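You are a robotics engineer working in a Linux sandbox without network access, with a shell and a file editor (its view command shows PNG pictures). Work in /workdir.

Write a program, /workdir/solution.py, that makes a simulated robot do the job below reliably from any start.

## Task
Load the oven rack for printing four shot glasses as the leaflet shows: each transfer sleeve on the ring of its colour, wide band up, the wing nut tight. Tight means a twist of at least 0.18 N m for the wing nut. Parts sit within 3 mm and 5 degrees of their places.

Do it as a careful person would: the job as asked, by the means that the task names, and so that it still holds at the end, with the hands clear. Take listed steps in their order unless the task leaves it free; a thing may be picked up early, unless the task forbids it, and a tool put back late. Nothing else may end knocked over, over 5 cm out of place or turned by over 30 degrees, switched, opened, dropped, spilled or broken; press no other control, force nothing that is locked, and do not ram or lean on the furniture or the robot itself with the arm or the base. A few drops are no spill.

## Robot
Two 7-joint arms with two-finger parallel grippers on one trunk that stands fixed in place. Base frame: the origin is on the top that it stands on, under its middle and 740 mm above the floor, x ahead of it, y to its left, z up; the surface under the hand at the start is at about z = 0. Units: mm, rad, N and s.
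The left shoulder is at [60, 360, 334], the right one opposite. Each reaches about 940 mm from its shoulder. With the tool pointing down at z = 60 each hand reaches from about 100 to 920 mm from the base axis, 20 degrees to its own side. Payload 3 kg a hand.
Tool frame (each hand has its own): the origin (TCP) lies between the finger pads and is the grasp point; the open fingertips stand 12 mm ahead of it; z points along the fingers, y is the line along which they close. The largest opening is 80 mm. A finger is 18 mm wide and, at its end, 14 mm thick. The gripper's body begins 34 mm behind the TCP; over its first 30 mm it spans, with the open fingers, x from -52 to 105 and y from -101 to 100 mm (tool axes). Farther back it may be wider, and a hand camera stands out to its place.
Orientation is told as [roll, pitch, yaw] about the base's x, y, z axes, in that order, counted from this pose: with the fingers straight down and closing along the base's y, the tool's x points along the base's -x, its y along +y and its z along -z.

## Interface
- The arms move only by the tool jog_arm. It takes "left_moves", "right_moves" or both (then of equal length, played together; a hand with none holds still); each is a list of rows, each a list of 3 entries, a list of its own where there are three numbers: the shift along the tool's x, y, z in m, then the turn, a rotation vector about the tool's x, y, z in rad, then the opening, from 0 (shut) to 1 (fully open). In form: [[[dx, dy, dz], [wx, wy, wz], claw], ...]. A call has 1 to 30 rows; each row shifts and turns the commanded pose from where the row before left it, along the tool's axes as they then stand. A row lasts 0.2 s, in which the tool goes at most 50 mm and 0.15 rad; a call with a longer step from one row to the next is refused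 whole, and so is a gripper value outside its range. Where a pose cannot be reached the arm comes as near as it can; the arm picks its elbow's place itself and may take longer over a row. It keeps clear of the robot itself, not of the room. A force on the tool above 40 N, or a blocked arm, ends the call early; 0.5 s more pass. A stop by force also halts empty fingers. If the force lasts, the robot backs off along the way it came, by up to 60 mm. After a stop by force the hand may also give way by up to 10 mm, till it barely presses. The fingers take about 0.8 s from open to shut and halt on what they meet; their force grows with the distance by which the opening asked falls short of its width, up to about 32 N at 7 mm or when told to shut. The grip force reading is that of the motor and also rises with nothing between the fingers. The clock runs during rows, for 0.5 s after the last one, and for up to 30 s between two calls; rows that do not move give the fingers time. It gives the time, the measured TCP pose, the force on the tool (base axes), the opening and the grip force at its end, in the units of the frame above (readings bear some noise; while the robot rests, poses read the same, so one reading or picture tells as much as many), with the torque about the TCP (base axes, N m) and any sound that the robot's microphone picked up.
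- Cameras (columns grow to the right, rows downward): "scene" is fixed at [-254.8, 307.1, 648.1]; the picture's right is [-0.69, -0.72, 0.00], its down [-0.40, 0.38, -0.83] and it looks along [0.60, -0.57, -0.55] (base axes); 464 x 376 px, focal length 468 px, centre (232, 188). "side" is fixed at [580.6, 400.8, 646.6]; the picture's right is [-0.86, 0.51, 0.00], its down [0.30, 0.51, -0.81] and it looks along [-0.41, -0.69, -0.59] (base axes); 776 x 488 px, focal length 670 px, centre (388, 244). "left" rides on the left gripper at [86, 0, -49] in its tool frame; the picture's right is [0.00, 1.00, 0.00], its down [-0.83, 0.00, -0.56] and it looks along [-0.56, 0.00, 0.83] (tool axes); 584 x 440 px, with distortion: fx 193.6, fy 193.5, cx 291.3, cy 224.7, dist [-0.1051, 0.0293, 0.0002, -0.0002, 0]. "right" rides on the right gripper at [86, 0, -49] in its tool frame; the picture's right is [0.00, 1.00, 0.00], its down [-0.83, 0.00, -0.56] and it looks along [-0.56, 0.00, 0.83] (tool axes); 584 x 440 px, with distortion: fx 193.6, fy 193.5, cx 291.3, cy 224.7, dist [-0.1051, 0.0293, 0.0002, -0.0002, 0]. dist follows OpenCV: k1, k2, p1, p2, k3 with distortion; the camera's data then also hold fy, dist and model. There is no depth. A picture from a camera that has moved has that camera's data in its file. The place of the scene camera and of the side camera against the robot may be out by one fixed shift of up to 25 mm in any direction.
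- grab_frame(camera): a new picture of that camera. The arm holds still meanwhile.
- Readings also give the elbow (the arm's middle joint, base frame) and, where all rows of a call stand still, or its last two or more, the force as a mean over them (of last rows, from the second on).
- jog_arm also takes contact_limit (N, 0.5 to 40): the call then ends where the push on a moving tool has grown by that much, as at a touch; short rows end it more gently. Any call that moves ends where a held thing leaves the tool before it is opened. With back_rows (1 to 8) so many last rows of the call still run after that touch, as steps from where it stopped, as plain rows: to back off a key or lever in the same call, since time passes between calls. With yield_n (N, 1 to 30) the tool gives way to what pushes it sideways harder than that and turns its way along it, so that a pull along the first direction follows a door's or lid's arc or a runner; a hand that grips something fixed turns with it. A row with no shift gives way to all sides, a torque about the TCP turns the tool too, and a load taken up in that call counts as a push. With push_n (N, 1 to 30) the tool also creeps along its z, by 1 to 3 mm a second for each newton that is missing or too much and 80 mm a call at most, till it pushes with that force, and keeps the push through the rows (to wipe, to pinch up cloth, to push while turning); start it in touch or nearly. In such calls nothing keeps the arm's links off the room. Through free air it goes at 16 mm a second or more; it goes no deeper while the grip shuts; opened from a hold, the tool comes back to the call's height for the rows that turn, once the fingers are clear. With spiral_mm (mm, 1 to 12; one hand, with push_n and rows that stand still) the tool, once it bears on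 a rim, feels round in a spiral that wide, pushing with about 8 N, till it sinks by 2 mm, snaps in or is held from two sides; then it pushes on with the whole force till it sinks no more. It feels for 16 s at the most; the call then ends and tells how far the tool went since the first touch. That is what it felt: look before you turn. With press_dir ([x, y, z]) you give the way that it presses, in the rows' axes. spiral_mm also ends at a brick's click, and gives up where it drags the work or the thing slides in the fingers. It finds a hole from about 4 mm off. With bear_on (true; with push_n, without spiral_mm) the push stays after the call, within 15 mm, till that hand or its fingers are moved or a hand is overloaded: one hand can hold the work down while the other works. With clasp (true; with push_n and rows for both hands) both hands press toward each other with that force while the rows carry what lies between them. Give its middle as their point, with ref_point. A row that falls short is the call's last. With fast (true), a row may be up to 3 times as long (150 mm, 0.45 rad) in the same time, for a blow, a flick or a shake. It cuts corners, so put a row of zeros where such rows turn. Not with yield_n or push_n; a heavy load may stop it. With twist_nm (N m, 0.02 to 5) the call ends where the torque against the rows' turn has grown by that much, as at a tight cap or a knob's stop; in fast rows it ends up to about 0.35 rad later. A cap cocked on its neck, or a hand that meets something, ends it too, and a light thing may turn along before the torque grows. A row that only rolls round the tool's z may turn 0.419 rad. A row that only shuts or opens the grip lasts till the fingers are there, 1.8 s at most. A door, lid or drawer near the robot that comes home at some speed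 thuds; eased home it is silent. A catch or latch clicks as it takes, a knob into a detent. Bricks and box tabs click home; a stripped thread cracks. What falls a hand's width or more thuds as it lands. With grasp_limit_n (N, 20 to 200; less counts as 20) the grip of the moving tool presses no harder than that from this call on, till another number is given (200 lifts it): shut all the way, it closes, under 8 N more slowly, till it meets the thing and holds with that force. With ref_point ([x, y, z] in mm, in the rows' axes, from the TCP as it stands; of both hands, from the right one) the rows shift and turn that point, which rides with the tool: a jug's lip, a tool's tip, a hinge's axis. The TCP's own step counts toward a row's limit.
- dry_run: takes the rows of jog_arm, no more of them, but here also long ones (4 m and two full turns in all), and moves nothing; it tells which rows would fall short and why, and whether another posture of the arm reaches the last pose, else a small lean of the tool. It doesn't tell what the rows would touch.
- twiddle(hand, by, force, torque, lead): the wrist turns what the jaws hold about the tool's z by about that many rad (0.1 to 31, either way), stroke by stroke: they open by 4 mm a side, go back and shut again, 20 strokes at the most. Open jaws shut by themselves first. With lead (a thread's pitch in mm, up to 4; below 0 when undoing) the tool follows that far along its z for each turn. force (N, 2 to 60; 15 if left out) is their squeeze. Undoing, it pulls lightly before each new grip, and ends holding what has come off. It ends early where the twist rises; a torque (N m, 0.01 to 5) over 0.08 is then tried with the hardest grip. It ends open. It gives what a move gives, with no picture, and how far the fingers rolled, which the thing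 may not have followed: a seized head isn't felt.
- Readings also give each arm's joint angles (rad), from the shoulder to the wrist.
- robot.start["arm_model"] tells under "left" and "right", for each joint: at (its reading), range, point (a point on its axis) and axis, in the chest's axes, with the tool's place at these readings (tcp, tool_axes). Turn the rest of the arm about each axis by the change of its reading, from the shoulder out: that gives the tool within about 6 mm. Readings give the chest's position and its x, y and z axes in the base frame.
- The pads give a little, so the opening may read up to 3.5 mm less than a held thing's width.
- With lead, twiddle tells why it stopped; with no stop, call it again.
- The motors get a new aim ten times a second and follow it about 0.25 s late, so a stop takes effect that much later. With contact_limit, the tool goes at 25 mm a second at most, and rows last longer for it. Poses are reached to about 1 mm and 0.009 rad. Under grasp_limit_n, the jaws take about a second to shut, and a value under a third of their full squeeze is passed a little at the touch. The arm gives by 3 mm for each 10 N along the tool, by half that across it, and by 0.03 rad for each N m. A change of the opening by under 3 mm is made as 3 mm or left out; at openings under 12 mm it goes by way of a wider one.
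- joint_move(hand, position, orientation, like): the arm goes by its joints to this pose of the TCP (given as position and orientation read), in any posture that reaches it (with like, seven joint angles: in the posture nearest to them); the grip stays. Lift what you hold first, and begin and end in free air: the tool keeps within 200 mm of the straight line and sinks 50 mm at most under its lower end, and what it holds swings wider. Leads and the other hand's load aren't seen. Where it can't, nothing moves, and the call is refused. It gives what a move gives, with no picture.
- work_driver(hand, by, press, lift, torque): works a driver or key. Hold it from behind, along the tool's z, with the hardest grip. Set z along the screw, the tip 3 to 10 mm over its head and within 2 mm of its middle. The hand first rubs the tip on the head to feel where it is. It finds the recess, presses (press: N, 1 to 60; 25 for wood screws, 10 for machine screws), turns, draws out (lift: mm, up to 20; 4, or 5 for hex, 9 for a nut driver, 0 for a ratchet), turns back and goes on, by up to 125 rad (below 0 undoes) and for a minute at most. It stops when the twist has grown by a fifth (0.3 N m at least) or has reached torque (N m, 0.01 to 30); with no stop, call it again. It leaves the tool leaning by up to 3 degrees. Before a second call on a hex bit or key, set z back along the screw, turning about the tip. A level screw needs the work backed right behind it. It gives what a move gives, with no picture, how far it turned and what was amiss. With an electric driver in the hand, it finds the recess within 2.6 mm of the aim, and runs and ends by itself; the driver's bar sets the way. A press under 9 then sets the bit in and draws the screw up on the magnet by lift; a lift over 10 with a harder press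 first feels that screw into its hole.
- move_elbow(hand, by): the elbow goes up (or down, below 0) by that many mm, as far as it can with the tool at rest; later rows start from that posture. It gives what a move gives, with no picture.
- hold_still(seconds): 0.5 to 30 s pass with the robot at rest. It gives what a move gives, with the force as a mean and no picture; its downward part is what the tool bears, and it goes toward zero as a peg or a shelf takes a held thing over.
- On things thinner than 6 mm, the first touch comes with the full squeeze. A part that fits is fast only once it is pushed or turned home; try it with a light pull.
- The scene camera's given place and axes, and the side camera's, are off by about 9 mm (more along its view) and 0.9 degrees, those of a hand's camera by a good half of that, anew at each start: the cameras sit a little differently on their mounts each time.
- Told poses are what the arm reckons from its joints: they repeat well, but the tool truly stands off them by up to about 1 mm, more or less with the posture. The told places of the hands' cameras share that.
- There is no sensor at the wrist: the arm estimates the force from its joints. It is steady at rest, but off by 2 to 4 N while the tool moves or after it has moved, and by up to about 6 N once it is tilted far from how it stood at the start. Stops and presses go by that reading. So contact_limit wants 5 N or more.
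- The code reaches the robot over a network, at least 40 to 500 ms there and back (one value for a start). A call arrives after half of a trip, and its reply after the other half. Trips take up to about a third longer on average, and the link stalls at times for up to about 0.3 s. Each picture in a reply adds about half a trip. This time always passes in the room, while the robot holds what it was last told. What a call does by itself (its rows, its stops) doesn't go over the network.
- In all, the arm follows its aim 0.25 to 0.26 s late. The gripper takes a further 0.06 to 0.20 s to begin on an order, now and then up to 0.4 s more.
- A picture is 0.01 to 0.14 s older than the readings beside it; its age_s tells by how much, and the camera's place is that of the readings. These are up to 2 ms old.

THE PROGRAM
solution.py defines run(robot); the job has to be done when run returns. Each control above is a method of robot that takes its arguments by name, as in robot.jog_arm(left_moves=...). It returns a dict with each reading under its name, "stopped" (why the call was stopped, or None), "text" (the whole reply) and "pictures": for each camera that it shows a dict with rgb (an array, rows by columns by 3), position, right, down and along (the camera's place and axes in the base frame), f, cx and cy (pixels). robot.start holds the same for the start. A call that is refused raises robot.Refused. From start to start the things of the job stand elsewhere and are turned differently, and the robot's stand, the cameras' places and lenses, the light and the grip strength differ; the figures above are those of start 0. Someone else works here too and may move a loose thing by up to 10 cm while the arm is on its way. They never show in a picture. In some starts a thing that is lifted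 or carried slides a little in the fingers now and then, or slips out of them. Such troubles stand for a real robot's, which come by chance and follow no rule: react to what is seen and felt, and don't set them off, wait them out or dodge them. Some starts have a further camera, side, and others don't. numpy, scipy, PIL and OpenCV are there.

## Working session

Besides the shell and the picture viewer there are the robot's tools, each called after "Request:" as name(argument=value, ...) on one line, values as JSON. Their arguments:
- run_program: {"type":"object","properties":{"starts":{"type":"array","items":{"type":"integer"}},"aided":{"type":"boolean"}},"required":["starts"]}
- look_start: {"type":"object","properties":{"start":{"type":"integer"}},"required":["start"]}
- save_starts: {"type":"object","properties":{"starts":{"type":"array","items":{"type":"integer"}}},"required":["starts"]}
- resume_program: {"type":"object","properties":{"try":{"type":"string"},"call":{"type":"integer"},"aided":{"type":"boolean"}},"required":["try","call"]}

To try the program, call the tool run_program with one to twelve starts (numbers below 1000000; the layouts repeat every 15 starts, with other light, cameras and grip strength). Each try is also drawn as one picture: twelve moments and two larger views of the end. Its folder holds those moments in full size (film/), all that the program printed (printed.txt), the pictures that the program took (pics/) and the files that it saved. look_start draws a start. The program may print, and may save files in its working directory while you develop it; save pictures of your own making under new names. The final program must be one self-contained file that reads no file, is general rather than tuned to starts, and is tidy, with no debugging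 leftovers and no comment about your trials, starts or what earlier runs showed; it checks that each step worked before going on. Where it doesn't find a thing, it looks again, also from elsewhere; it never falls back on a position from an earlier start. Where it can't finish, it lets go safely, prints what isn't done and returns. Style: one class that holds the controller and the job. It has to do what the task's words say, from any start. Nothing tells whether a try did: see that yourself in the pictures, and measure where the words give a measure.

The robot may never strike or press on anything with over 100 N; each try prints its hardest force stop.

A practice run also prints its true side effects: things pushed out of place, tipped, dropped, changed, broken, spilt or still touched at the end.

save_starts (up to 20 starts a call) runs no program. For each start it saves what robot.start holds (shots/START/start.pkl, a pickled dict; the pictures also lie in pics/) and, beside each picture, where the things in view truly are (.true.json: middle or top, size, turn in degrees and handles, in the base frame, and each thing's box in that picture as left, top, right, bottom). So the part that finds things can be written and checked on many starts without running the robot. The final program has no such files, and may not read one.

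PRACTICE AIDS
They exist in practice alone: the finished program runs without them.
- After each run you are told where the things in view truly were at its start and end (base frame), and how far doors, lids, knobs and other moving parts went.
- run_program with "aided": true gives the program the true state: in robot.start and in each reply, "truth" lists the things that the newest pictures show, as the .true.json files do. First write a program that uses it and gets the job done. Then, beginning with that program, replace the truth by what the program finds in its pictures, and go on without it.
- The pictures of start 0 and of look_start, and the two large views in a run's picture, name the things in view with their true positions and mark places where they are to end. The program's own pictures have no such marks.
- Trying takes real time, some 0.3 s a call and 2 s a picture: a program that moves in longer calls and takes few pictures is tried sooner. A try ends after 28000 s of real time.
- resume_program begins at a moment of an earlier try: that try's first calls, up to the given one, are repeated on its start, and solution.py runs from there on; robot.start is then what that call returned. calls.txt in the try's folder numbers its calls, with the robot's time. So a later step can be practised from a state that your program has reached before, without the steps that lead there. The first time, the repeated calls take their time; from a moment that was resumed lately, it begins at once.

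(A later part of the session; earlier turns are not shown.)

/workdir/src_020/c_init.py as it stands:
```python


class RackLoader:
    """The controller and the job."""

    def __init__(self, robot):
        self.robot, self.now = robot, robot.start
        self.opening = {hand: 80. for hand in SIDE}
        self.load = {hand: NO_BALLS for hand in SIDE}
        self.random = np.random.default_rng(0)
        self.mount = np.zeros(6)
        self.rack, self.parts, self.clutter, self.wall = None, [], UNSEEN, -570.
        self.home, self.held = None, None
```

```bash
cd /workdir; cat src/a_head.py src/b_math.py src/b_see.py
```

```text
"""Loads the oven rack: glasses, transfer sleeves, wraps, hold-down cross, wing nut.

Lengths are in mm, angles in rad, places in the base frame.
"""
from copy import copy
from types import SimpleNamespace

import cv2
import numpy as np
from scipy.spatial import cKDTree
from scipy.spatial.transform import Rotation

# The right arm. The left one is its mirror image in y, at the same joint angles.
SIDE = {'right': 1., 'left': -1.}
OTHER = {'right': 'left', 'left': 'right'}
SHOULDER = np.array([60., -360., 334.])
UPPER_ARM = np.array([82.5, 0., 316.])
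FOREARM = np.array([-82.5, 0., 384.])
WRIST_TO_TCP = np.array([-88., 0., 207.])
JOINT_LOW = np.array([-2.862, -1.728, -2.862, .105, -2.862, -.576, -3.648])
JOINT_HIGH = np.array([2.862, 1.728, 2.862, 3.037, 2.862, 3.124, 2.077])
PARKED = np.array([0., -.6, 0., 2., 0., 2.2, 0.])
AWAY = np.array([.15, -.7, 0., 1.5, 0., 2., 0.])
DOWN = np.diag([-1., 1., -1.])
UP = np.array([0., 0., 1.])

# Each link as runs of balls in its own frame: first ball, last ball (x, y, z, radius), count.
LINKS = [np.vstack([np.linspace(*run) for run in link]) for link in (
    [((0, 0, -320, 72), (0, 0, -215, 58), 4), ((-80, 0, -300, 75), (-30, 0, -260, 62), 2)],
    [((0, 0, -190, 56), (0, 0, -110, 56), 3), ((0, -20, -75, 56), (0, -72, 0, 57), 4),
     ((0, -40, 0, 56), (0, 0, 0, 56), 2)],
    [((0, 0, 190, 56), (0, 0, 110, 56), 3), ((0, 20, 75, 56), (0, 72, 0, 57), 4)],
    [((0, 0, 235, 56), (82.5, 56, 316, 56), 4)],
    [((0, -56, 0, 56), (0, -10, 0, 56), 2), ((-30, -35, 30, 56), (-82.5, 0, 120, 56), 4)],
    [((0, 0, -240, 56), (0, 20, -195, 50), 2), ((0, 55, -160, 40), (0, 88, -60, 36), 4),
     ((0, 80, 0, 50), (0, 55, 0, 50), 2)],
    [((0, 0, 0, 50), (-88, 0, 0, 50), 4), ((-88, 0, -52, 46), (-88, 0, 25, 46), 3)],
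    [((0, 0, -130, 46), (0, -60, -122, 25), 2), ((0, -72, -85, 31), (0, 75, -85, 31), 6),
     ((0, -77, -60, 25), (0, 77, -60, 25), 7), ((-37, 0, -62, 19), (-30, 0, -75, 24), 2),
     ((50, 0, -80, 10), (88, 0, -60, 20), 2)])]
PALM = np.vstack([np.linspace((x, -92, -42, 8.5), (x, 92, -42, 8.5), 13) for x in (-10, 10)]
                 + [np.linspace((-47, -12, -48, 6), (-47, 12, -48, 6), 3)])
FINGER = np.array([(-4, 7, 6, 7), (4, 7, 6, 7), (0, 8, -5, 9), (0, 14, -17, 10), (0, 17, -29, 10)], float)
MAST = np.vstack([np.linspace((0, 0, 90, 40), (-150, 0, 790, 45), 14), [(0, 0, 30, 60), (55, 0, 105, 40), (-145, 0, 920, 90)]])
# The hand and the arm's stand with the margins by which the robot keeps them apart.
HAND_ZONE = np.vstack([np.linspace((0, -75, -51, 49), (0, 75, -51, 49), 7), np.linspace((0, -47, -6, 39), (0, 47, -6, 39), 3)])
STAND_ZONE = np.vstack([np.linspace((73, -360, 70, 70), (73, -360, 110, 70), 3), np.linspace((60, -360, 180, 51), (60, -360, 334, 51), 6)])
PADS = np.array([0., 0., 5.])
EYE = np.array([86., 0., -49.])
YAWS = np.arange(48) * np.pi / 24
NO_BALLS = np.zeros((0, 4))

# The rack in its own frame.
PLATE, PLATE_HALF, RING_RADIUS, PEG_TOP, ROD_TOP = 8., 85., 36.8, 38., 118.
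PEGS = {'blue': (43., 43.), 'green': (43., -43.), 'orange': (-43., 43.), 'pink': (-43., -43.)}
ROD_HOLD, RACK_PLAY = 106., 40.
NUT_SEAT, TIGHT = 104., .34

# Seeing: the part of the picture above the gripper's body, the searched area, and chroma by colour.
FRAME = np.array([584., 408.])
AREA, CELL = (-20., 700., -760., 80.), 1.5
TINTS = {'blue': (-.48, .48), 'green': (-.67, -.25), 'orange': (.58, -.42), 'pink': (.72, .38), 'brass': (.25, -.8)}

# Places of the hand camera (x, y, z) with the hand's yaw and pitch in degrees; those for the rack count from it.
HIGH_STATIONS = [(330, -430, 450, 0, 5), (270, -340, 450, 0, 8), (330, -250, 450, 0, 5), (290, -110, 450, 0, 10),
                 (240, -160, 420, 50, 34), (290, -290, 420, 0, 34), (390, -370, 420, 0, 32), (280, -450, 420, -35, 34)]
RACK_STATIONS = [(30, -40, 260, -45, 40), (90, 0, 250, 0, 52), (10, 0, 230, 0, 30), (30, 50, 260, 55, 40)]
SPARE_STATIONS = [(230, -480, 300, 0, 34), (390, -480, 300, 0, 34), (420, -340, 300, 0, 34), (400, -200, 300, 0, 34),
                  (230, -170, 300, 45, 34)]
UNSEEN = np.array([(x, y, 50, 110 if x < 600 else 290) for x in range(180, 720, 90) for y in range(-640, 100, 90)], float)


def sort(height, radius, hold, opening, width, entry, seat, **more):
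    """A sort of part. hold: the pads' height on it; entry, release, seat: heights of its foot on the rack."""
    usual = dict(aside=0., squeeze=0., release=seat, fold=len(YAWS), snug=False)
    return SimpleNamespace(height=height, radius=radius, hold=hold, opening=opening, width=width,
                           entry=entry, seat=seat, **{**usual, **more})


SORTS = {
    'glass': sort(80., 19., 70., 54., 37.3, PEG_TOP, PLATE),
    'sleeve': sort(74., 20.5, 66., 56., 41., 88., PLATE, squeeze=39.5),
    'wrap': sort(64., 26., 58., 18., 6.3, 88., PLATE, aside=24., release=46.),
    'cross': sort(16., 13., 16., 40., 25., ROD_TOP, 88., fold=4, snug=True),
    'nut': sort(22., 9., 11., 34., 17., ROD_TOP, 111., fold=2, snug=True)}


class Unfinished(Exception):
    """The job cannot go on."""


def turn(axis, angle):
    """Rotation matrices about the x (0), y (1) or z (2) axis."""
    angle = np.asarray(angle, float)
    i, j = (axis + 1) % 3, (axis + 2) % 3
    matrix = np.zeros(angle.shape + (3, 3))
    matrix[..., axis, axis] = 1
    matrix[..., i, i] = matrix[..., j, j] = np.cos(angle)
    matrix[..., j, i] = np.sin(angle)
    matrix[..., i, j] = -np.sin(angle)
    return matrix


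def attitude(yaw, pitch):
    """Tool axes that close level; a positive pitch brings the hand camera over the TCP."""
    return turn(2, yaw) @ turn(1, pitch) @ DOWN


def apply(matrix, vector):
    return (matrix @ np.asarray(vector, float)[..., None])[..., 0]


def inverse(matrix):
    return np.swapaxes(matrix, -1, -2)


def fold(angle, period=2 * np.pi):
    return (angle + period / 2) % period - period / 2


def length(vector):
    return np.linalg.norm(vector, axis=-1)


def link_frames(q):
    """Axes and origin of the right arm's stand, six links and tool."""
    axes = [np.broadcast_to(np.eye(3), q.shape[:-1] + (3, 3))]
    for joint in range(7):
        axes.append(axes[-1] @ turn(2 - joint % 2, q[..., joint]))
    shoulder = np.broadcast_to(SHOULDER, q.shape[:-1] + (3,))
    elbow = shoulder + apply(axes[3], UPPER_ARM)
    wrist = elbow + apply(axes[4], FOREARM)
    tcp = wrist + apply(axes[6], WRIST_TO_TCP)
    return list(zip(axes, [shoulder] * 4 + [elbow, wrist, wrist, tcp]))


def tool_pose(hand, q):
    mirror = np.diag([1, SIDE[hand], 1])
    axes, tcp = link_frames(q)[7]
    return tcp @ mirror, mirror @ axes @ mirror


def joint_angles(hand, tcp, axes, q7, wrist_branch, shoulder_branch):
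    """Closed-form inverse kinematics; also the distance to the nearest joint limit (-1: no solution)."""
    mirror = np.diag([1, SIDE[hand], 1])
    axes6 = mirror @ axes @ mirror @ turn(2, -q7)
    span = tcp @ mirror - apply(axes6, WRIST_TO_TCP) - SHOULDER
    upper, fore = length(UPPER_ARM), length(FOREARM)
    bend = ((span ** 2).sum(-1) - upper ** 2 - fore ** 2) / (2 * upper * fore)
    q4 = np.arccos(np.clip(bend, -1, 1)) + np.arccos(UPPER_ARM[2] / upper) + np.arccos(FOREARM[2] / fore)
    span4, span6 = apply(turn(1, -q4), UPPER_ARM) + FOREARM, apply(inverse(axes6), span)
    tip = span4[..., 2] / np.hypot(span6[..., 0], span6[..., 2])
    q6 = np.arctan2(-span6[..., 0], span6[..., 2]) + wrist_branch * np.arccos(np.clip(tip, -1, 1))
    q6 = fold(q6 - 1.3) + 1.3
    span5 = apply(turn(1, q6), span6)
    q5 = fold(np.arctan2(span4[..., 1], span4[..., 0]) - np.arctan2(span5[..., 1], span5[..., 0]))
    axes3 = axes6 @ turn(1, -q6) @ turn(2, -q5) @ turn(1, -q4)
    q1 = np.arctan2(shoulder_branch * axes3[..., 1, 2], shoulder_branch * axes3[..., 0, 2])
    q2 = shoulder_branch * np.arccos(np.clip(axes3[..., 2, 2], -1, 1))
    q3 = np.arctan2(shoulder_branch * axes3[..., 2, 1], -shoulder_branch * axes3[..., 2, 0])
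    q = np.stack(np.broadcast_arrays(q1, q2, q3, q4, q5, q6, q7), -1)
    slack = np.minimum(q - JOINT_LOW, JOINT_HIGH - q).min(-1)
    return q, np.where((abs(bend) < 1) & (abs(tip) < 1), slack, -1)


def placed(balls, axes, origin):
    centres = balls[..., :3] @ inverse(axes) + origin[..., None, :]
    return np.concatenate([centres, np.broadcast_to(balls[..., 3:], centres.shape[:-1] + (1,))], -1)


def arm_balls(hand, q):
    return [placed(balls, *frame) * [1, SIDE[hand], 1, 1] for balls, frame in zip(LINKS, link_frames(q))]


def hand_balls(hand, opening):
    finger = FINGER + [0, opening / 2, 0, 0]
    return np.vstack([LINKS[7] * [1, SIDE[hand], 1, 1], PALM, finger, finger * [1, -1, 1, 1]])


def ball_gap(first, second):
    """The least distance between two sets of balls."""
    a, b = first[..., :3], second[..., :3]
    square = (a * a).sum(-1)[..., :, None] + (b * b).sum(-1)[..., None, :] - 2 * a @ inverse(b)
    return (np.sqrt(np.maximum(square, 0)) - first[..., :, None, 3] - second[..., None, :, 3]).min((-1, -2))


def post_gap(balls, posts):
    """The least distance between balls and upright posts (x, y, radius, top)."""
    balls, posts = balls.astype(np.float32), posts.astype(np.float32)
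    beside = np.hypot(balls[..., None, 0] - posts[:, 0], balls[..., None, 1] - posts[:, 1]) - posts[:, 2]
    above = balls[..., None, 2] - posts[:, 3]
    gap = np.hypot(np.maximum(beside, 0), np.maximum(above, 0)) + np.minimum(np.maximum(beside, above), 0)
    return (gap.min(-1, initial=1e3) - balls[..., 3]).min(-1)


def heading(yaw):
    return np.stack([np.cos(yaw), np.sin(yaw), np.zeros_like(yaw)], -1)


def part_balls(name):
    """A part as balls in its own frame, which has its origin at the foot."""
    if name == 'cross':
        return np.array([(0, 0, 6, 14)] + [(*heading(arm * np.pi / 2)[:2] * reach, 1, 9)
                                           for arm in range(4) for reach in (22, 36, 50, 64)])
    if name == 'nut':
        return np.array([(-14, 0, 14, 8), (0, 0, 9, 10), (14, 0, 14, 8)], float)
    height, radius = SORTS[name].height, SORTS[name].radius
    return np.linspace((0, 0, .6 * radius, radius), (0, 0, height - radius, radius), 4)


def thing(name, foot, yaw=0., colour=False, seat=None):
    """A part or the rack. seat: the ring or rod that it sits on."""
    return SimpleNamespace(name=name, foot=np.array(foot, float), yaw=yaw, axes=turn(2, yaw), colour=colour, seat=seat)


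def put(item, foot, axes):
    item.foot, item.axes, item.yaw = foot, axes, np.arctan2(axes[1, 0] - axes[0, 1], axes[0, 0] + axes[1, 1])


def project(view, points):
    """The pixels of points; those behind the camera land far outside the picture."""
    local = (points - view.eye) @ view.axes
    depth = np.maximum(local[..., 2], .01)
    x, y = local[..., 0] / depth, local[..., 1] / depth
    k1, k2, p1, p2, k3 = view.dist
    square = np.minimum(x * x + y * y, 4.5)
    gain = 1 + square * (k1 + square * (k2 + square * k3)) + 2 * (p1 * y.clip(-3, 3) + p2 * x.clip(-3, 3))
    flat = np.stack([x * gain + p2 * square, y * gain + p1 * square], -1)
    return (flat * view.focal + view.centre).clip(-9e3, 9e3)


def sample(image, pixels):
    """The image's values at pixels; zero outside it."""
    grid = pixels.reshape(-1, pixels.shape[-2], 2).astype(np.float32)
    return cv2.remap(image, grid, None, cv2.INTER_LINEAR).reshape(pixels.shape[:-1] + image.shape[2:])


def shadowed(eye, points, balls):
    """Which points lie behind one of the balls."""
    rays, centres = points - eye, balls[:, :3] - eye
    far = length(rays)[..., None]
    along = np.minimum(rays / far @ centres.T, far)
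    return (((centres ** 2).sum(1) - along * (2 * rays / far @ centres.T - along) < balls[:, 3] ** 2) & (along > 0)).any(-1)


def chroma(rgb):
    shade = np.log(rgb + 8)
    return shade[..., [0, 2]] - shade[..., 1:2]


def likeness(tint, name):
    """How near chroma values come to a named colour: 0 to 1."""
    own = np.array(TINTS[name], np.float32)
    along = tint @ own / length(own)
    aside = tint[..., 0] * own[1] / length(own) - tint[..., 1] * own[0] / length(own)
    return np.clip(along / length(own) / .4 - .5, 0, 1) * np.exp(-(aside / (.28 * np.maximum(along, .05))) ** 2 / 2)


def edge_field(rgb, floor):
    """Edge strength (0 to 1) with the doubled angle of its normal, as two channels."""
    shade = np.log(rgb + 20)
    dx, dy = (cv2.Sobel(shade, cv2.CV_32F, axis, 1 - axis, scale=1 / 8) for axis in (0, 1))
    tensor = cv2.GaussianBlur(np.dstack([(dx * dx - dy * dy).sum(2), 2 * (dx * dy).sum(2), (dx * dx + dy * dy).sum(2)]),
                              (0, 0), .8)
    return tensor[..., :2] / (tensor[..., 2:] + floor ** 2)


def circle(radius, z, centre=(0, 0), count=48):
    return heading(np.arange(count) * 2 * np.pi / count) * radius + (*centre, z)


def slab(corners, normal):
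    return np.vstack([np.add(corners, normal), np.subtract(corners, normal)]).astype(float)


def shape(solids, rims=(), bore=None):
    """solids: convex point sets; rims: closed lines on top; bore: the upper and lower rim of a tube."""
    return SimpleNamespace(solids=solids, rims=list(rims), bore=bore)


def tube(inner, outer, height):
    return shape([np.vstack([circle(outer, 0), circle(outer, height)])], [circle(outer, height)],
                 (circle(inner, height), circle(inner, 0)))


BAR = [(x * reach, y * half, 1.5) for reach, half in ((66, 9), (69.5, 7.5), (71, 4)) for x in (-1, 1) for y in (-1, 1)]
WING = [(x, 0, z) for x, z in ((8, 1), (14.8, 5.9), (17.6, 8.7), (19.7, 12.4), (20.7, 16.2), (20.2, 19.5), (18.5, 21.6),
                              (15.9, 22), (12.9, 20.7), (10, 17.9), (7.9, 14.3), (6.9, 10.4))]
SHAPES = {
    'glass': shape([np.vstack([circle(19, 0), circle(19, 78), circle(17.5, 80)])], [circle(18.5, 79.4)]),
    'sleeve': tube(19.9, 20.4, 74),
    'wrap': tube(22, 26, 64),
    'cross': shape([slab(BAR, (0, 0, 1.5)), slab(BAR, (0, 0, 1.5))[:, [1, 0, 2]], np.vstack([circle(13, 0), circle(13, 16)])],
                   [circle(13, 16), circle(5, 16)]),
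    'nut': shape([np.vstack([circle(9, 0), circle(9, 12.2)]), slab(WING, (0, 1.8, 0)), slab(WING, (0, 1.8, 0)) * (-1, 1, 1)],
                 [circle(9, 12.2), circle(4.3, 12.2)]),
    'rack': shape([], [circle(RING_RADIUS, PLATE, peg) for peg in PEGS.values()])}


def outline(name, eye, spacing):
    """Points along the edges of a shape that show from an eye, and their tangents, in the shape's frame."""
    form = SHAPES[name]
    gaze = np.linalg.svd([eye - (0, 0, 20)])[2]

    def flat(points):
        local = (points - eye) @ gaze.T
        return local[:, 1:] / abs(local[:, :1])

    def along(corners):
        closed = np.vstack([corners, corners[:1]])
        run = np.r_[0, np.cumsum(length(np.diff(flat(closed), axis=0)))]
        at = np.linspace(0, run[-1], max(int(run[-1] / spacing), 8), endpoint=False)
        before, after = (np.stack([np.interp((at + step) % run[-1], run, line) for line in closed.T], 1)
                         for step in (-spacing / 3, spacing / 3))
        return np.hstack([(before + after) / 2, after - before])

    def depth(points, corners):
        """How far inside the corners' outline the points appear."""
        hull = cv2.convexHull(flat(corners).astype(np.float32))[:, 0].astype(float)
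        sides = np.roll(hull, -1, 0) - hull
        inward = sides[:, ::-1] * (-1, 1) / (length(sides)[:, None] + 1e-12)
        return (flat(points[:, :3]) @ inward.T - (hull * inward).sum(1)).min(1)

    edges = []
    for solid in form.solids:
        edge = along(solid[cv2.convexHull(flat(solid).astype(np.float32), returnPoints=False)[:, 0]])
        for other in form.solids:
            edge = edge[(depth(edge, other) < -spacing / 4) | (other is solid)]
        edges.append(edge)
    for rim in form.rims:
        edge = along(rim)
        edges.append(edge[depth(edge, form.solids[0]) > spacing] if len(form.solids) == 1 else edge)
    if form.bore:
        top, foot = map(along, form.bore)
        edges += [top[depth(top, form.solids[0]) > spacing], foot[depth(foot, form.bore[0]) > spacing]]
    edges = np.vstack(edges)
    return edges[:, :3], edges[:, 3:] / length(edges[:, 3:])[:, None]


def edge_offsets(view, points, tangents, reach):
    """Searches across an outline for edges: their pixels, the normals and the edges' strengths (0 to 1)."""
    pixels = project(view, points)
    ahead = project(view, points + .1 * tangents) - pixels
    ahead /= length(ahead)[:, None] + 1e-9
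    normals = ahead[:, ::-1] * (1, -1)
    steps = np.arange(-reach - 1.5, reach + 1.6, .5)
    across = pixels[:, None] + steps[:, None] * normals[:, None]
    profile = np.mean([sample(view.rgb, across + side * ahead[:, None]) for side in (-1.2, 0, 1.2)], 0)
    slope = length((profile[:, 3:] - profile[:, :-3]) / (profile.mean(1, keepdims=True) + 20)) / 1.5
    steps = (steps[3:] + steps[:-3])[1:-1] / 2
    left, middle, right = slope[:, :-2], slope[:, 1:-1], slope[:, 2:]
    merit = np.sqrt(middle) * np.exp(-(steps / reach) ** 2) * (middle >= np.maximum(left, right))
    best = np.arange(len(points)), merit.argmax(1)
    left, middle, right = left[best], middle[best], right[best]
    offset = steps[best[1]] + np.clip((left - right) / (left - 2 * middle + right - 1e-9) / 4, -.25, .25)
    strength = (merit[best] > 0) * middle ** 4 / (middle ** 4 + (1.3 * view.floor) ** 4)
    return pixels + offset[:, None] * normals, normals, strength


def in_sight(view, points, blockers=NO_BALLS):
    inside = (abs(project(view, points) - FRAME / 2) < FRAME / 2 - 4).all(-1)
    return inside & ~shadowed(view.eye, points, np.vstack([view.robot, view.load, blockers]))


def remount(view, mount):
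    """The view from where the camera truly sits: shifted (mm) and turned (0.01 rad) off its told place."""
    eye, axes = view.told
    return SimpleNamespace(**{**vars(view), 'eye': eye + axes @ mount[:3],
                              'axes': axes @ Rotation.from_rotvec(mount[3:] / 100).as_matrix()})


def match(sights, spread, reaches):
    """Fits outlines to the edges in pictures; gives the parameters and the share of the outlines that is borne out.

    sights: (shape, blockers, stage), where stage(parameters) gives a view and the shape's foot and axes.
    spread: how far from zero each parameter is expected. reaches: the search width of each round, in pixels.
    """
    params, steps = np.zeros(len(spread)), np.eye(len(spread)) * .01

    def misses(at, stage, points, pixels, normals):
        view, foot, axes = stage(at)
        return ((project(view, foot + points @ axes.T) - pixels) * normals).sum(1)

    for reach in reaches:
        miss, slope, strength = [np.zeros(0)], [np.zeros((0, len(spread)))], [np.zeros(0)]
        for name, blockers, stage in sights:
            view, foot, axes = stage(params)
            points, tangents = outline(name, (view.eye - foot) @ axes, .01)
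            seen = in_sight(view, foot + points @ axes.T, blockers)
            if seen.sum() > 5:
                *edges, weight = edge_offsets(view, foot + points[seen] @ axes.T, tangents[seen] @ axes.T, reach)
                miss.append(misses(params, stage, points[seen], *edges))
                slope.append(np.stack([misses(params + step, stage, points[seen], *edges) - miss[-1]
                                       for step in steps], 1) / .01)
                strength.append(weight)
        miss, slope, strength = map(np.concatenate, (miss, slope, strength))
        prior, change = .5 / np.square(spread), np.zeros(len(spread))
        for scale in np.geomspace(reach, reach / 4, 6):
            weighted = slope.T * strength / (1 + ((miss + slope @ change) / scale) ** 2) ** 2
            change = -np.linalg.solve(weighted @ slope + np.diag(prior), weighted @ miss + prior * params)
        params = params + change
    return params, (strength * np.exp(-(miss + slope @ change) ** 2 / .8)).sum() / (len(miss) + 15)


def table_points(z, step=1):
    grid = np.mgrid[AREA[0]:AREA[1]:CELL * step, AREA[2]:AREA[3]:CELL * step]
    return np.stack([*grid, np.full(grid.shape[1:], z)], -1)


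def from_above(view, z):
    """The picture laid on the level plane at a height, and how much it counts at each cell."""
    rgb = sample(view.rgb, project(view, table_points(z)))
    coarse = table_points(z, 4) + (1.5 * CELL, 1.5 * CELL, 0)
    weight = in_sight(view, coarse) * (300 / length(coarse - view.eye)).clip(0, 1.4) ** 2
    return rgb, cv2.resize(cv2.erode(weight.astype(np.float32), None), rgb.shape[1::-1])


def blend(layers):
    """The weighted mean of (layer, weight) pairs."""
    return sum(layer * weight[..., None] for layer, weight in layers) / (sum(weight for _, weight in layers) + .05)[..., None]


def disc(inner, outer):
    reach = int(outer / CELL) + 1
    away = np.hypot(*np.mgrid[-reach:reach + 1, -reach:reach + 1]) * CELL
    kernel = ((away >= inner) & (away < outer)).astype(np.float32)
    return kernel / kernel.sum()


def peaks(score, count, apart):
    """The places (x, y, 0) and cells of the highest scores that lie apart."""
    score, places = score.copy(), table_points(0)
    for _ in range(count):
        cell = np.unravel_index(score.argmax(), score.shape)
        yield places[cell], cell
        score[length(places - places[cell]) < apart] = -9


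def stereo(view, others):
    """The points of one picture whose depth the other pictures agree on."""
    across, down = np.mgrid[-1.6:1.6:.0065, -1.1:1.1:.0065]
    rays = np.stack([across, down, np.ones_like(down)], -1)
    lens = np.linalg.inv([[0, .0065, -1.6], [.0065, 0, -1.1], [0, 0, 1]])

    def detail(source):
        points = source.eye + 150 * rays @ source.axes.T
        shade = sample(np.log(source.rgb.mean(2) + 20), project(source, points))
        seen = cv2.resize(in_sight(source, points[::4, ::4]).astype(np.float32), shade.shape[::-1])
        shade -= cv2.GaussianBlur(shade, (0, 0), 2)
        power = cv2.blur(shade * shade, (7, 7)) + (.25 * source.floor) ** 2
        return np.dstack([shade / np.sqrt(power), cv2.erode(seen, np.ones((7, 7)))]).astype(np.float32)

    own, layers = detail(view), [detail(other) for other in others]
    depths, scores = 1 / np.arange(1 / 800, 1 / 130, 3.5e-5), []
    for depth in depths:
        total = 0
        for other, layer in zip(others, layers):
            onto = other.axes.T @ (view.axes + np.outer(view.eye - other.eye, UP) / depth)
            layer = cv2.warpPerspective(layer, lens @ onto @ np.linalg.inv(lens), own.shape[1::-1],
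                                        flags=cv2.INTER_LINEAR | cv2.WARP_INVERSE_MAP)
            total = total + np.dstack([layer[..., 0] * own[..., 0] * layer[..., 1], layer[..., 1]])
        scores.append(cv2.blur(total[..., 0] / np.maximum(total[..., 1], 2), (7, 7))[::2, ::2])
    scores = np.array(scores)
    best = scores.argmax(0)
    rival = np.where(abs(np.arange(len(depths))[:, None, None] - best) > 3, scores, 0).max(0)
    sure = (scores.max(0) > np.maximum(.5, rival + .18)) & (own[::2, ::2, 1] > .99)
    return view.eye + (rays[::2, ::2][sure] * depths[best[sure], None]) @ view.axes.T
```

```bash
cd /workdir; cat src/c_init.py src/d_move.py
```

```text
class RackLoader:
    """The controller and the job. One hand works at a time."""

    def __init__(self, robot):
        self.robot, self.now = robot, robot.start
        self.hand, self.held = 'right', None
        self.opening = {hand: 80. for hand in SIDE}
        self.mount = {hand: np.zeros(6) for hand in SIDE}
        self.random = np.random.default_rng(0)
        self.rack, self.parts, self.clutter, self.wall = None, [], UNSEEN, -570.
        self.shifted = np.zeros(2)

    # ---- readings and plain moves ----

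    def reading(self, name):
        return np.array(self.now[f'{self.hand}_{name}'])

    def pose(self):
        return self.reading('position'), Rotation.from_euler('xyz', self.reading('orientation')).as_matrix() @ DOWN

    def other_arm(self):
        """The resting arm and the camera mast as balls."""
        hand = OTHER[self.hand]
        return np.vstack(arm_balls(hand, np.array(self.now[hand + '_joint angles'])) + [MAST])

    def load(self):
        """The held part as balls in the tool's frame."""
        return placed(part_balls(self.held.name), self.held.axes, self.held.foot) if self.held else NO_BALLS

    def jog(self, rows, **options):
        """Plays rows of (shift in mm, turn); False if the call was stopped."""
        claw = min(self.opening[self.hand] / 80, 1.)
        rows = [[(np.asarray(shift) / 1000).tolist(), np.asarray(spin, float).tolist(), claw] for shift, spin in rows]
        self.now = self.robot.jog_arm(**{self.hand + '_moves': rows}, **options)
        return not self.now['stopped']

    def line(self, tcp, axes=None, step=20., **options):
        """Moves the TCP straight to a pose; False if the move was stopped."""
        start, start_axes = self.pose()
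        spin = np.zeros(3) if axes is None else Rotation.from_matrix(start_axes.T @ axes).as_rotvec()
        count = int(np.clip(np.ceil(max(length(tcp - start) / step, length(spin) / .12)), 1, 30))
        steps = [start_axes @ Rotation.from_rotvec(spin * row / count).as_matrix() for row in range(count)]
        return self.jog([((tcp - start) @ at / count, spin / count) for at in steps], **options)

    def roll(self, angle, speed=.39, **options):
        """Rolls the tool about its own axis; gives the angle that it made."""
        before, count = self.reading('joint angles')[6], int(abs(angle) / speed) + 1
        self.jog([(np.zeros(3), UP * angle / count)] * count, **options)
        return SIDE[self.hand] * (self.reading('joint angles')[6] - before)

    def grip(self, opening, **options):
        """Drives the fingers to an opening and returns the width that they reach."""
        self.opening[self.hand] = opening
        self.jog([(np.zeros(3), np.zeros(3))], **options)
        return self.reading('width')

    # ---- planning ----

    def on_rack(self, x, y, z):
        return self.rack.foot + turn(2, self.rack.yaw) @ (x, y, z)

    def posts(self, *left_out):
        """All that stands on the table, as upright posts."""
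        if self.rack is None:
            return self.clutter
        posts = [(*self.on_rack(0, 0, 0)[:2], 6, ROD_TOP)]
        posts += [(*self.on_rack(*peg, 0)[:2], 15.5, PEG_TOP) for peg in PEGS.values()]
        posts += [(*self.on_rack(x, y, 0)[:2], 20, PLATE) for x in np.linspace(-68, 68, 7) for y in (-68, 68)]
        posts += [(*self.on_rack(x, y, 0)[:2], 20, PLATE) for y in np.linspace(-45, 45, 5) for x in (-68, 68)]
        for part in self.parts:
            if not any(part is other for other in left_out):
                balls = placed(part_balls(part.name), part.axes, part.foot)
                posts += [(x, y, radius, z + (radius if z > 2 else 4)) for x, y, z, radius in balls]
        return np.vstack([posts, self.clutter])

    def room_gap(self, balls, posts):
        near = posts[posts[:, 3] > (balls[..., 2] - balls[..., 3]).min() - 40]
        wall = (np.minimum(balls[..., 1] - self.wall, balls[..., 2] + 8) - balls[..., 3]).min(-1)
        return np.minimum(wall, post_gap(balls, near))

    def arm_ease(self, q, posts):
        """How well the links keep off the robot and the room: 1 is ample, 0 touches."""
        links = arm_balls(self.hand, q)
        robot = np.minimum(ball_gap(np.concatenate(links[:3], -2), np.concatenate(links[5:], -2)),
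                           ball_gap(np.concatenate(links[3:], -2), self.other_arm()))
        elbow = self.room_gap(np.concatenate(links[2:5], -2), posts)
        wrist = self.room_gap(np.concatenate(links[5:7], -2), posts)
        return np.minimum.reduce([(robot - 12) / 20, (elbow - 30) / 40, (wrist - 5) / 25])

    def postures(self, points, axes, opening, posts, sweep=0.):
        """For each tool attitude, the ease of a stroke through its points, and the posture at the first.

        sweep: a roll about the tool's z that has to be possible at the last point.
        """
        points = points.transpose(1, 0, 2)
        reach = length(posts[:, :2] - points[0, :, :2].mean(0)) - posts[:, 2]
        fine = np.concatenate([points[:1]] + [np.linspace(a, b, 4)[1:] for a, b in zip(points, points[1:])])
        hand_ease = self.room_gap(placed(hand_balls(self.hand, opening), axes, fine), posts[reach < 260]).min(0) / 8
        hand_ease = np.minimum(hand_ease, ball_gap(placed(HAND_ZONE, axes, fine), STAND_ZONE).min(0) / 12 - .2)
        ease, best = np.full(len(axes), -1.), np.zeros((len(axes), 7))
        rolls = np.arange(JOINT_LOW[6] + .05, JOINT_HIGH[6], .12)
        branches = [grid.ravel() for grid in np.meshgrid(rolls, [1, -1], [1, -1])]
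        for index in np.nonzero(hand_ease > 0)[0]:
            q, slack = joint_angles(self.hand, points[:, index, None], axes[index], *branches)
            swing = abs(np.diff(q, axis=0)).max((0, 2), initial=0)
            if sweep:
                rolled = q[-1] + np.linspace(0, SIDE[self.hand] * sweep, 9)[:, None, None] * np.eye(7)[6]
                q = np.concatenate([q, rolled])
                slack = np.concatenate([slack, np.minimum(rolled - JOINT_LOW, JOINT_HIGH - rolled).min(-1)])
            valid = (slack.min(0) > .02) & (swing < .8) & (abs(q[0, :, 0]) < 2.2)
            if valid.any():
                q, slack = q[:, valid], slack[:, valid]
                each = np.minimum(slack / .15, self.arm_ease(q, posts[reach < 400])).min(0)
                each = np.minimum(each, min(hand_ease[index], 1.4)) - .04 * length(q[0] - self.reading('joint angles'))
                ease[index], best[index] = each.max(), q[0, each.argmax()]
        return ease, best

    def strokes(self, part, hold, heights, yaws, posts):
        """The best way in to a part's place for each tool yaw: (ease, hover posture, hover place of the foot).

        heights: of the foot at the hover, where it starts straight down, and at the end.
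        """
        sort, axes = SORTS[part.name], attitude(yaws, hold.pitch)
        to_tcp = sort.hold * UP + hold.side * sort.aside * axes[..., 1] - apply(axes, PADS)
        around = posts[length(posts[:, :2] - part.foot[:2]) > 8]
        load = placed(part_balls(part.name), part.axes, np.zeros(3))
        best = None
        for out in (40, 0, 80):
            feet = np.tile([[*part.foot[:2], z] for z in heights], (len(yaws), 1, 1))
            feet[:, 0] += out * heading(yaws)
            ease, q = self.postures(feet + to_tcp[:, None], axes, sort.opening, around)
            gaps = post_gap(placed(load, np.eye(3), np.linspace(feet[:, 1], feet[:, 0], 6)), around)
            ease[gaps.min(0) < np.minimum(gaps[0] - 1, 8)] = -1
            found = [ease, q, feet[:, 0]]
            better = np.nonzero(ease > best[0] + .1)[0] if best else ()
            best = best or found
            for kept, new in zip(best, found):
                kept[list(better)] = new[list(better)]
            if (best[0] > .8).sum() > 7:
                break
        return best

    def plan_transfer(self, part, goal, *left_out):
        """One hold that suits both the part's place and the goal, with the ways in to both; or None."""
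        sort, posts, best = SORTS[part.name], self.posts(part, *left_out), None
        yaws = [end.yaw + YAWS for end in (part, goal)]
        fits = abs(fold(YAWS[:, None] - YAWS, 2 * np.pi / sort.fold)) < .01
        if part.name == 'nut':
            fits = (abs(fold(YAWS[:, None], np.pi)) < .53) & (fits | bool(goal.seat))
        heights = [(max(105, 165 - sort.hold), end.foot[2] + 25, end.foot[2]) for end in (part, goal)]
        if goal.seat:
            heights[1] = (max(105, sort.entry + 30), sort.entry + 8, sort.release)
        for rank, pitch in enumerate(np.radians([34, 42, 26, 50, 15, 58, 0, 66, 76, 86])):
            for side in (1, -1) if sort.aside else (0,):
                hold = SimpleNamespace(pitch=pitch, side=side)
                pick = self.strokes(part, hold, heights[0], yaws[0], posts)
                if pick[0].max() <= 0:
                    continue
                place = self.strokes(goal, hold, heights[1], yaws[1], posts)
                worst = np.minimum(pick[0][:, None], place[0])
                both = np.where(fits, worst + .05 * (pick[0][:, None] + place[0]), -9)
                i, j = np.unravel_index(both.argmax(), both.shape)
                hold.ease, hold.worth = worst[i, j], worst[i, j] - .03 * rank
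                if hold.ease > 0 and (best is None or hold.worth > best.worth):
                    hold.pick, hold.place = [
                        SimpleNamespace(yaw=yaw[k], ease=way[0][k], q=way[1][k], hover=way[2][k])
                        for yaw, way, k in zip(yaws, (pick, place), (i, j))]
                    best = hold
            if best and best.worth > .55 - .03 * rank:
                break
        return best

    def plan_rack_shift(self):
        """A nearby free place for the rack at which the arms reach all of it well."""
        loose = [placed(part_balls(part.name), part.axes, part.foot) for part in self.parts if not part.seat]
        discs = np.vstack([balls[:, [0, 1, 3]] for balls in loose] + [self.clutter[:, :3]])
        pegs = np.array([self.on_rack(*peg, 0)[:2] for peg in PEGS.values()]) - self.rack.foot[:2]

        def gaps(xy):
            beyond = abs((discs[:, :2] - xy) @ turn(2, self.rack.yaw)[:2, :2]) - PLATE_HALF
            return length(np.maximum(beyond, 0)) - discs[:, 2]

        def worth(xy):
            left_arm = np.linspace(SHOULDER[:2] * (1, -1), xy, 80)
            return (min(length(xy + pegs - SHOULDER[:2]).min(), 175) + min(length(left_arm - SHOULDER[:2]).min(), 205)
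                    - 2 * max(length(xy - left_arm[0]) - 790, 0) - .2 * length(xy - self.rack.foot[:2]))

        here, least = self.rack.foot[:2], np.minimum(gaps(self.rack.foot[:2]) - .5, 6)
        grid = np.mgrid[-RACK_PLAY:RACK_PLAY + 1:4, -RACK_PLAY:RACK_PLAY + 1:4].reshape(2, -1).T
        places = [xy for xy in here - self.shifted + grid[length(grid) <= RACK_PLAY]
                  if all((gaps(at) > least).all() for at in np.linspace(here, xy, 4))]
        best = max(places + [here], key=worth)
        return best if worth(best) > worth(here) + 6 else None

    def travel_ease(self, q, posts):
        balls = np.vstack([hand_balls(self.hand, self.opening[self.hand]), self.load()])
        tcp, axes = tool_pose(self.hand, q)
        balls = placed(balls, axes, tcp)
        height = (balls[..., 2] - balls[..., 3]).min(-1)
        return np.minimum.reduce([self.arm_ease(q, posts), self.room_gap(balls, posts) / 25,
                                  (height - 70) / 50, (-axes[..., 2, 2] - .2) * 4])

    def route(self, goal, posts):
        """A few joint-space corners that lead to the goal posture, or None."""
        start = self.reading('joint angles')
        floor = min(.8, self.travel_ease(np.array([start, goal]), posts).min() - .15)

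        def free(a, b):
            q = np.linspace(a, b, int(length(b - a) / .04) + 2)
            if (self.travel_ease(q[::-5], posts) < floor).any():
                return False
            away = np.minimum(length(q - start), length(q - goal))
            return (self.travel_ease(q, posts) >= np.minimum(floor + away, .8)).all()

        if free(start, goal):
            return [goal]
        trees = [[[start]], [[goal]]]
        for attempt in range(1500):
            grown, met = trees[attempt % 2], trees[1 - attempt % 2]
            aim = start + (goal - start) * self.random.random() + self.random.normal(0, .3 + attempt / 600, 7)
            aim = np.clip(aim, JOINT_LOW + .1, JOINT_HIGH - .1)
            branch = min(grown, key=lambda way: length(way[-1] - aim))
            aim = branch[-1] + (aim - branch[-1]) * min(1, .7 / length(aim - branch[-1]))
            if not free(branch[-1], aim):
                continue
            grown.append(branch + [aim])
            facing = min(met, key=lambda way: length(way[-1] - aim))
            if free(aim, facing[-1]):
                way = (grown[-1] + facing[::-1])[::1 - 2 * (attempt % 2)]
                corners, at = [], 0
                while at < len(way) - 1:
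                    at = next(to for to in range(len(way) - 1, at, -1) if to == at + 1 or free(way[at], way[to]))
                    corners.append(way[at])
                return corners
        return None

    def swing(self, goal, depth=0):
        """One straight move in joint space, in halves if the robot will not make it whole."""
        tcp, axes = tool_pose(self.hand, goal)
        try:
            self.now = self.robot.joint_move(hand=self.hand, position=tcp.tolist(), like=goal.tolist(),
                                             orientation=Rotation.from_matrix(axes @ DOWN).as_euler('xyz').tolist())
        except self.robot.Refused:
            middle = (self.reading('joint angles') + goal) / 2
            return depth < 2 and self.swing(middle, depth + 1) and self.swing(goal, depth + 1)
        return not self.now['stopped']

    def travel(self, goal):
        """Takes the arm, with what it holds, to a posture around all that is known."""
        for _ in range(3):
            corners = self.route(goal, self.posts())
            before = self.now
            if corners is not None and all(self.swing(corner) for corner in corners):
                return True
            if self.now is not before and self.now['stopped']:
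                break
        return False
```

```bash
cd /workdir; cat src/c_see.py
```

```text
    # ---- seeing ----

    def look(self):
        """A picture from the hand's camera, with all that is needed to measure in it."""
        picture = self.robot.grab_frame(camera=self.hand)['pictures'][self.hand]
        rgb = cv2.GaussianBlur(picture['rgb'].astype(np.float32), (0, 0), .6)
        shade = np.log(rgb + 20)
        tcp, axes = self.pose()
        finger = FINGER + [0, self.reading('width') / 2, 0, 1.5]
        robot = [placed(np.vstack([finger, finger * [1, -1, 1, 1]]), axes, tcp), self.other_arm()]
        robot += arm_balls(self.hand, self.reading('joint angles'))[:3]
        told = Rotation.from_matrix(np.stack([picture[key] for key in ('right', 'down', 'along')], 1)).as_matrix()
        view = SimpleNamespace(
            rgb=rgb, told=(picture['position'], told), focal=(picture['f'], picture['fy']), dist=picture['dist'],
            centre=(picture['cx'] - .5, picture['cy'] - .5), robot=np.vstack(robot), load=placed(self.load(), axes, tcp),
            floor=np.median(length(shade[2:] - shade[:-2])), grey=np.median(rgb[::4, ::4]),
            white=np.median(chroma(rgb[::4, ::4]), (0, 1)))
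        return remount(view, self.mount[self.hand])

    def views_from(self, stations, origin=(0, 0, 0)):
        """Pictures from those stations (x, y, z, yaw, pitch in degrees) that the hand can get to."""
        views = []
        for x, y, z, yaw, pitch in stations:
            axes = attitude(np.radians(yaw + np.array([0, -12, 12])), np.radians(pitch))
            points = (np.add(origin, (x, y, z)) - axes @ EYE)[:, None]
            ease, q = self.postures(points, axes, self.opening[self.hand], self.posts())
            if ease.max() > .3 and self.travel(q[(ease - [0, .2, .2]).argmax()]):
                views.append(self.look())
        return views

    def blockers(self, *left_out):
        """The balls of all known parts that may hide something."""
        return np.vstack([NO_BALLS] + [placed(part_balls(part.name), part.axes, part.foot) for part in self.parts
                                       if not any(part is other for other in left_out)])

    def refit(self, item, views, reaches=(4, 2.5, 1.5), rise=.001):
        """A copy of a standing thing, moved to where the pictures show it, with the quality of the fit."""
        def stage(view):
            return lambda p: (view, item.foot + p[:3], turn(2, p[3] / 50) @ item.axes)

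        blockers, found = self.blockers(item), copy(item)
        views = sorted((view for view in views if in_sight(view, item.foot[None] + 10 * UP)[0]),
                       key=lambda view: length(view.eye - item.foot))[:8] or views[:1]
        spread = (8, 8, rise, 8 if item.name in ('rack', 'cross', 'nut') else .001)
        fitted, found.quality = match([(item.name, blockers, stage(view)) for view in views], spread, reaches)
        put(found, *stage(None)(fitted)[1:])
        return found

    def spot_rack(self, views):
        """Where the four coloured rings most likely lie."""
        layers = [from_above(view, PLATE) for view in views]
        tint = blend([(chroma(rgb) - view.white, weight) for view, (rgb, weight) in zip(views, layers)])
        rings = {}
        for colour in PEGS:
            like = likeness(tint, colour).astype(np.float32)
            rings[colour] = cv2.filter2D(like, -1, disc(24, 36)) - cv2.filter2D(like, -1, disc(39, 47))
        best = (-1, None)
        for yaw in np.radians(np.arange(0, 360, 2)):
            scores = np.array([np.roll(rings[colour], -np.rint(turn(2, yaw)[:2, :2] @ peg / CELL).astype(int), (0, 1))
                               for colour, peg in PEGS.items()])
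            score = scores.mean(0) + scores.min(0)
            if score.max() > best[0]:
                best = score.max(), thing('rack', next(peaks(score, 1, 0))[0], fold(yaw))
        return best[1]

    def calibrate(self, rack, views):
        """Fits the rack, with its load, and the camera's seat on the hand together; False if they are not borne out."""
        def stage(view, item, mount):
            return lambda p: (remount(view, mount + p[3:]),
                              rack.foot + (*p[:2], 0) + turn(2, p[2] / 100) @ (item.foot - rack.foot),
                              turn(2, p[2] / 100) @ item.axes)

        before, fits = self.rack, []
        self.move_rack(rack)
        items = [rack] + [part for part in self.parts if part.seat and part.name in ('wrap', 'cross')]
        for tilt in [np.zeros(3), *circle(3.5, 0, count=8)]:
            mount = self.mount[self.hand] + (0, 0, 0, *tilt)
            sights = [(item.name, self.blockers(item), stage(view, item, mount)) for view in views for item in items]
            fits.append((*match(sights, [30] * 3 + [10] * 3 + [2] * 3, (8, 6, 4, 3, 2, 1.5, 1.5)), mount))
            if fits[-1][1] > .55:
                break
        fitted, quality, mount = max(fits, key=lambda fit: fit[1])
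        if quality < .45:
            self.move_rack(before)
            return False
        self.mount[self.hand] = mount + fitted[3:]
        self.move_rack(thing('rack', rack.foot + (*fitted[:2], 0), rack.yaw + fitted[2] / 100))
        views[:] = [remount(view, self.mount[self.hand]) for view in views]
        return True

    def find_rack(self, views):
        return len(views) > 2 and (self.rack and self.calibrate(self.rack, views) or self.calibrate(self.spot_rack(views), views))

    def move_rack(self, rack):
        """Takes over a new place of the rack, for all that sits on it too."""
        for part in self.parts:
            if part.seat:
                change = rack.axes @ self.rack.axes.T
                put(part, rack.foot + change @ (part.foot - self.rack.foot), change @ part.axes)
        self.rack = rack

    def spot_parts(self, views, name, count):
        """Up to so many parts of a sort that stand on the table: by rim and colour, then by their whole outline."""
        layers = [from_above(view, {'cross': 2., 'nut': 12.}.get(name, SORTS[name].height)) for view in views]
        field = blend([(edge_field(rgb, .6 * view.floor), weight) for view, (rgb, weight) in zip(views, layers)])
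        inside = cv2.filter2D(blend([(np.dstack([chroma(rgb) - view.white, rgb.mean(2) / view.grey]), weight)
                                     for view, (rgb, weight) in zip(views, layers)]).astype(np.float32),
                              -1, disc(0, .8 * SORTS[name].radius))
        tint, grey = inside[..., :2], inside[..., 2]
        colours = np.array([likeness(tint, colour) for colour in PEGS])
        suits = {'glass': (grey > .6) & (length(tint) < .25), 'sleeve': colours.max(0) > .3,
                 'nut': likeness(tint, 'brass') > .3}.get(name, (grey < .75) & (length(tint) < .3))
        yaws, scores = np.arange(0, 2 * np.pi / SORTS[name].fold, .08) if name in ('cross', 'nut') else [0.], []
        for yaw in yaws:
            points, tangents = (at @ turn(2, yaw).T for at in outline(name, UP * 1e3 + 1e-3, 5e-4))
            kernel, angle = np.zeros((101, 101, 2), np.float32), 2 * np.arctan2(tangents[:, 1], tangents[:, 0])
            np.add.at(kernel, tuple(np.rint(points[:, :2] / CELL + 50).astype(int).T), -heading(angle)[:, :2] / len(angle))
            scores.append(sum(cv2.filter2D(field[..., k], -1, kernel[..., k]) for k in (0, 1)))
        score, turned = np.max(scores, 0) * (suits & (self.off_rack(table_points(0)) > 5)), np.argmax(scores, 0)
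        found = [self.refit(thing(name, foot, yaws[turned[cell]], name == 'sleeve' and list(PEGS)[colours[:, cell[0], cell[1]].argmax()]), views)
                 for foot, cell in peaks(score, count + 3, 25) if score[cell] > .2]
        kept = []
        for part in sorted(found, key=lambda part: -part.quality):
            if part.quality > .44 and all(length(part.foot - other.foot) > 25 and (not part.colour or part.colour != other.colour)
                                          for other in kept):
                kept.append(part)
        return kept[:count]

    def off_rack(self, points):
        return (abs((points - self.rack.foot) @ self.rack.axes)[..., :2] - PLATE_HALF).max(-1)

    def find_wall(self, views):
        """The first long line on the table beyond the rack and the parts, else a line just beyond them."""
        outermost = min(item.foot[1] for item in self.parts + [self.rack])
        field = blend([(edge_field(rgb, .6 * view.floor), weight)
                       for view in views for rgb, weight in [from_above(view, 0)]])
        places = table_points(0)
        lines = cv2.blur(-field[abs(places[:, 0, 0] - 300) < 220, :, 0].mean(0)[None], (3, 1))[0]
        lines[places[0, :, 1] > outermost - 25] = 0
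        return places[0, lines.argmax(), 1] + 3 if lines.max() > .4 else outermost - 45

    def map_clutter(self, views):
        """Upright posts that cover all else that stands on the table."""
        clouds = [stereo(view, sorted(views, key=lambda other: length(other.eye - view.eye)
                                      + 200 * length(other.axes[:, 2] - view.axes[:, 2]))[1:5]) for view in views]
        sure = [cloud[cKDTree(np.vstack(clouds[:k] + clouds[k + 1:])).query(cloud, 4)[0][:, -1] < 7]
                for k, cloud in enumerate(clouds)]
        points = np.vstack(sure)
        points = points[(points[:, 2] > 12) & (self.off_rack(points) > 14) & (points[:, 1] > self.wall + 25)
                        & (length(points[:, :2] - SHOULDER[:2]) > 130) & (length(points[:, :2] + SHOULDER[:2] * (-1, 1)) > 130)]
        known = self.blockers()
        points = points[(length(points[:, None, :2] - known[:, :2]) - known[:, 3]).min(1, initial=99) > 13]
        points = points[cKDTree(points).query(points, 12)[0][:, -1] < 15]
        points, posts = points[np.argsort(-points[:, 2])], []
        while len(points):
            x, y, z = points[0]
            radius = 6 + z / 16
            posts.append((x, y, radius, z + 3))
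            points = points[length(points[:, :2] - (x, y)) > 1.4 * radius]
        return np.reshape(posts, (-1, 4))

    def survey(self, doubted=None):
        """Finds the rack, the loose parts and all that is in the way, from as many sides as it takes."""
        self.parts = [part for part in self.parts if part.seat]
        self.clutter, views = np.vstack([self.clutter, UNSEEN]), self.views_from(HIGH_STATIONS)
        if not self.find_rack(views):
            views += self.views_from(SPARE_STATIONS)
            if not self.find_rack(views):
                raise Unfinished('the rack is not to be seen')
        high = len(views)
        views += self.views_from(RACK_STATIONS, self.rack.foot)
        self.calibrate(self.rack, views)
        self.parts = [part for part in self.parts if part.name != doubted or self.refit(part, views, rise=3).quality > .35]
        for spare in (SPARE_STATIONS, ()):
            self.parts = [part for part in self.parts if part.seat]
            for name in ('sleeve', 'wrap', 'cross', 'nut', 'glass'):
                self.parts += self.spot_parts(views, name, self.missing(name)) if self.missing(name) else []
            if not any(map(self.missing, SORTS)):
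                break
            views += self.views_from(spare)
        for part in self.parts:
            if not part.seat:
                found = self.refit(part, views, (2, 1.5))
                put(part, found.foot, found.axes)
        self.wall = self.find_wall(views)
        self.clutter = self.map_clutter(views[:high])

    def missing(self, name):
        return len(self.seats(name)) - sum(part.name == name for part in self.parts)
```

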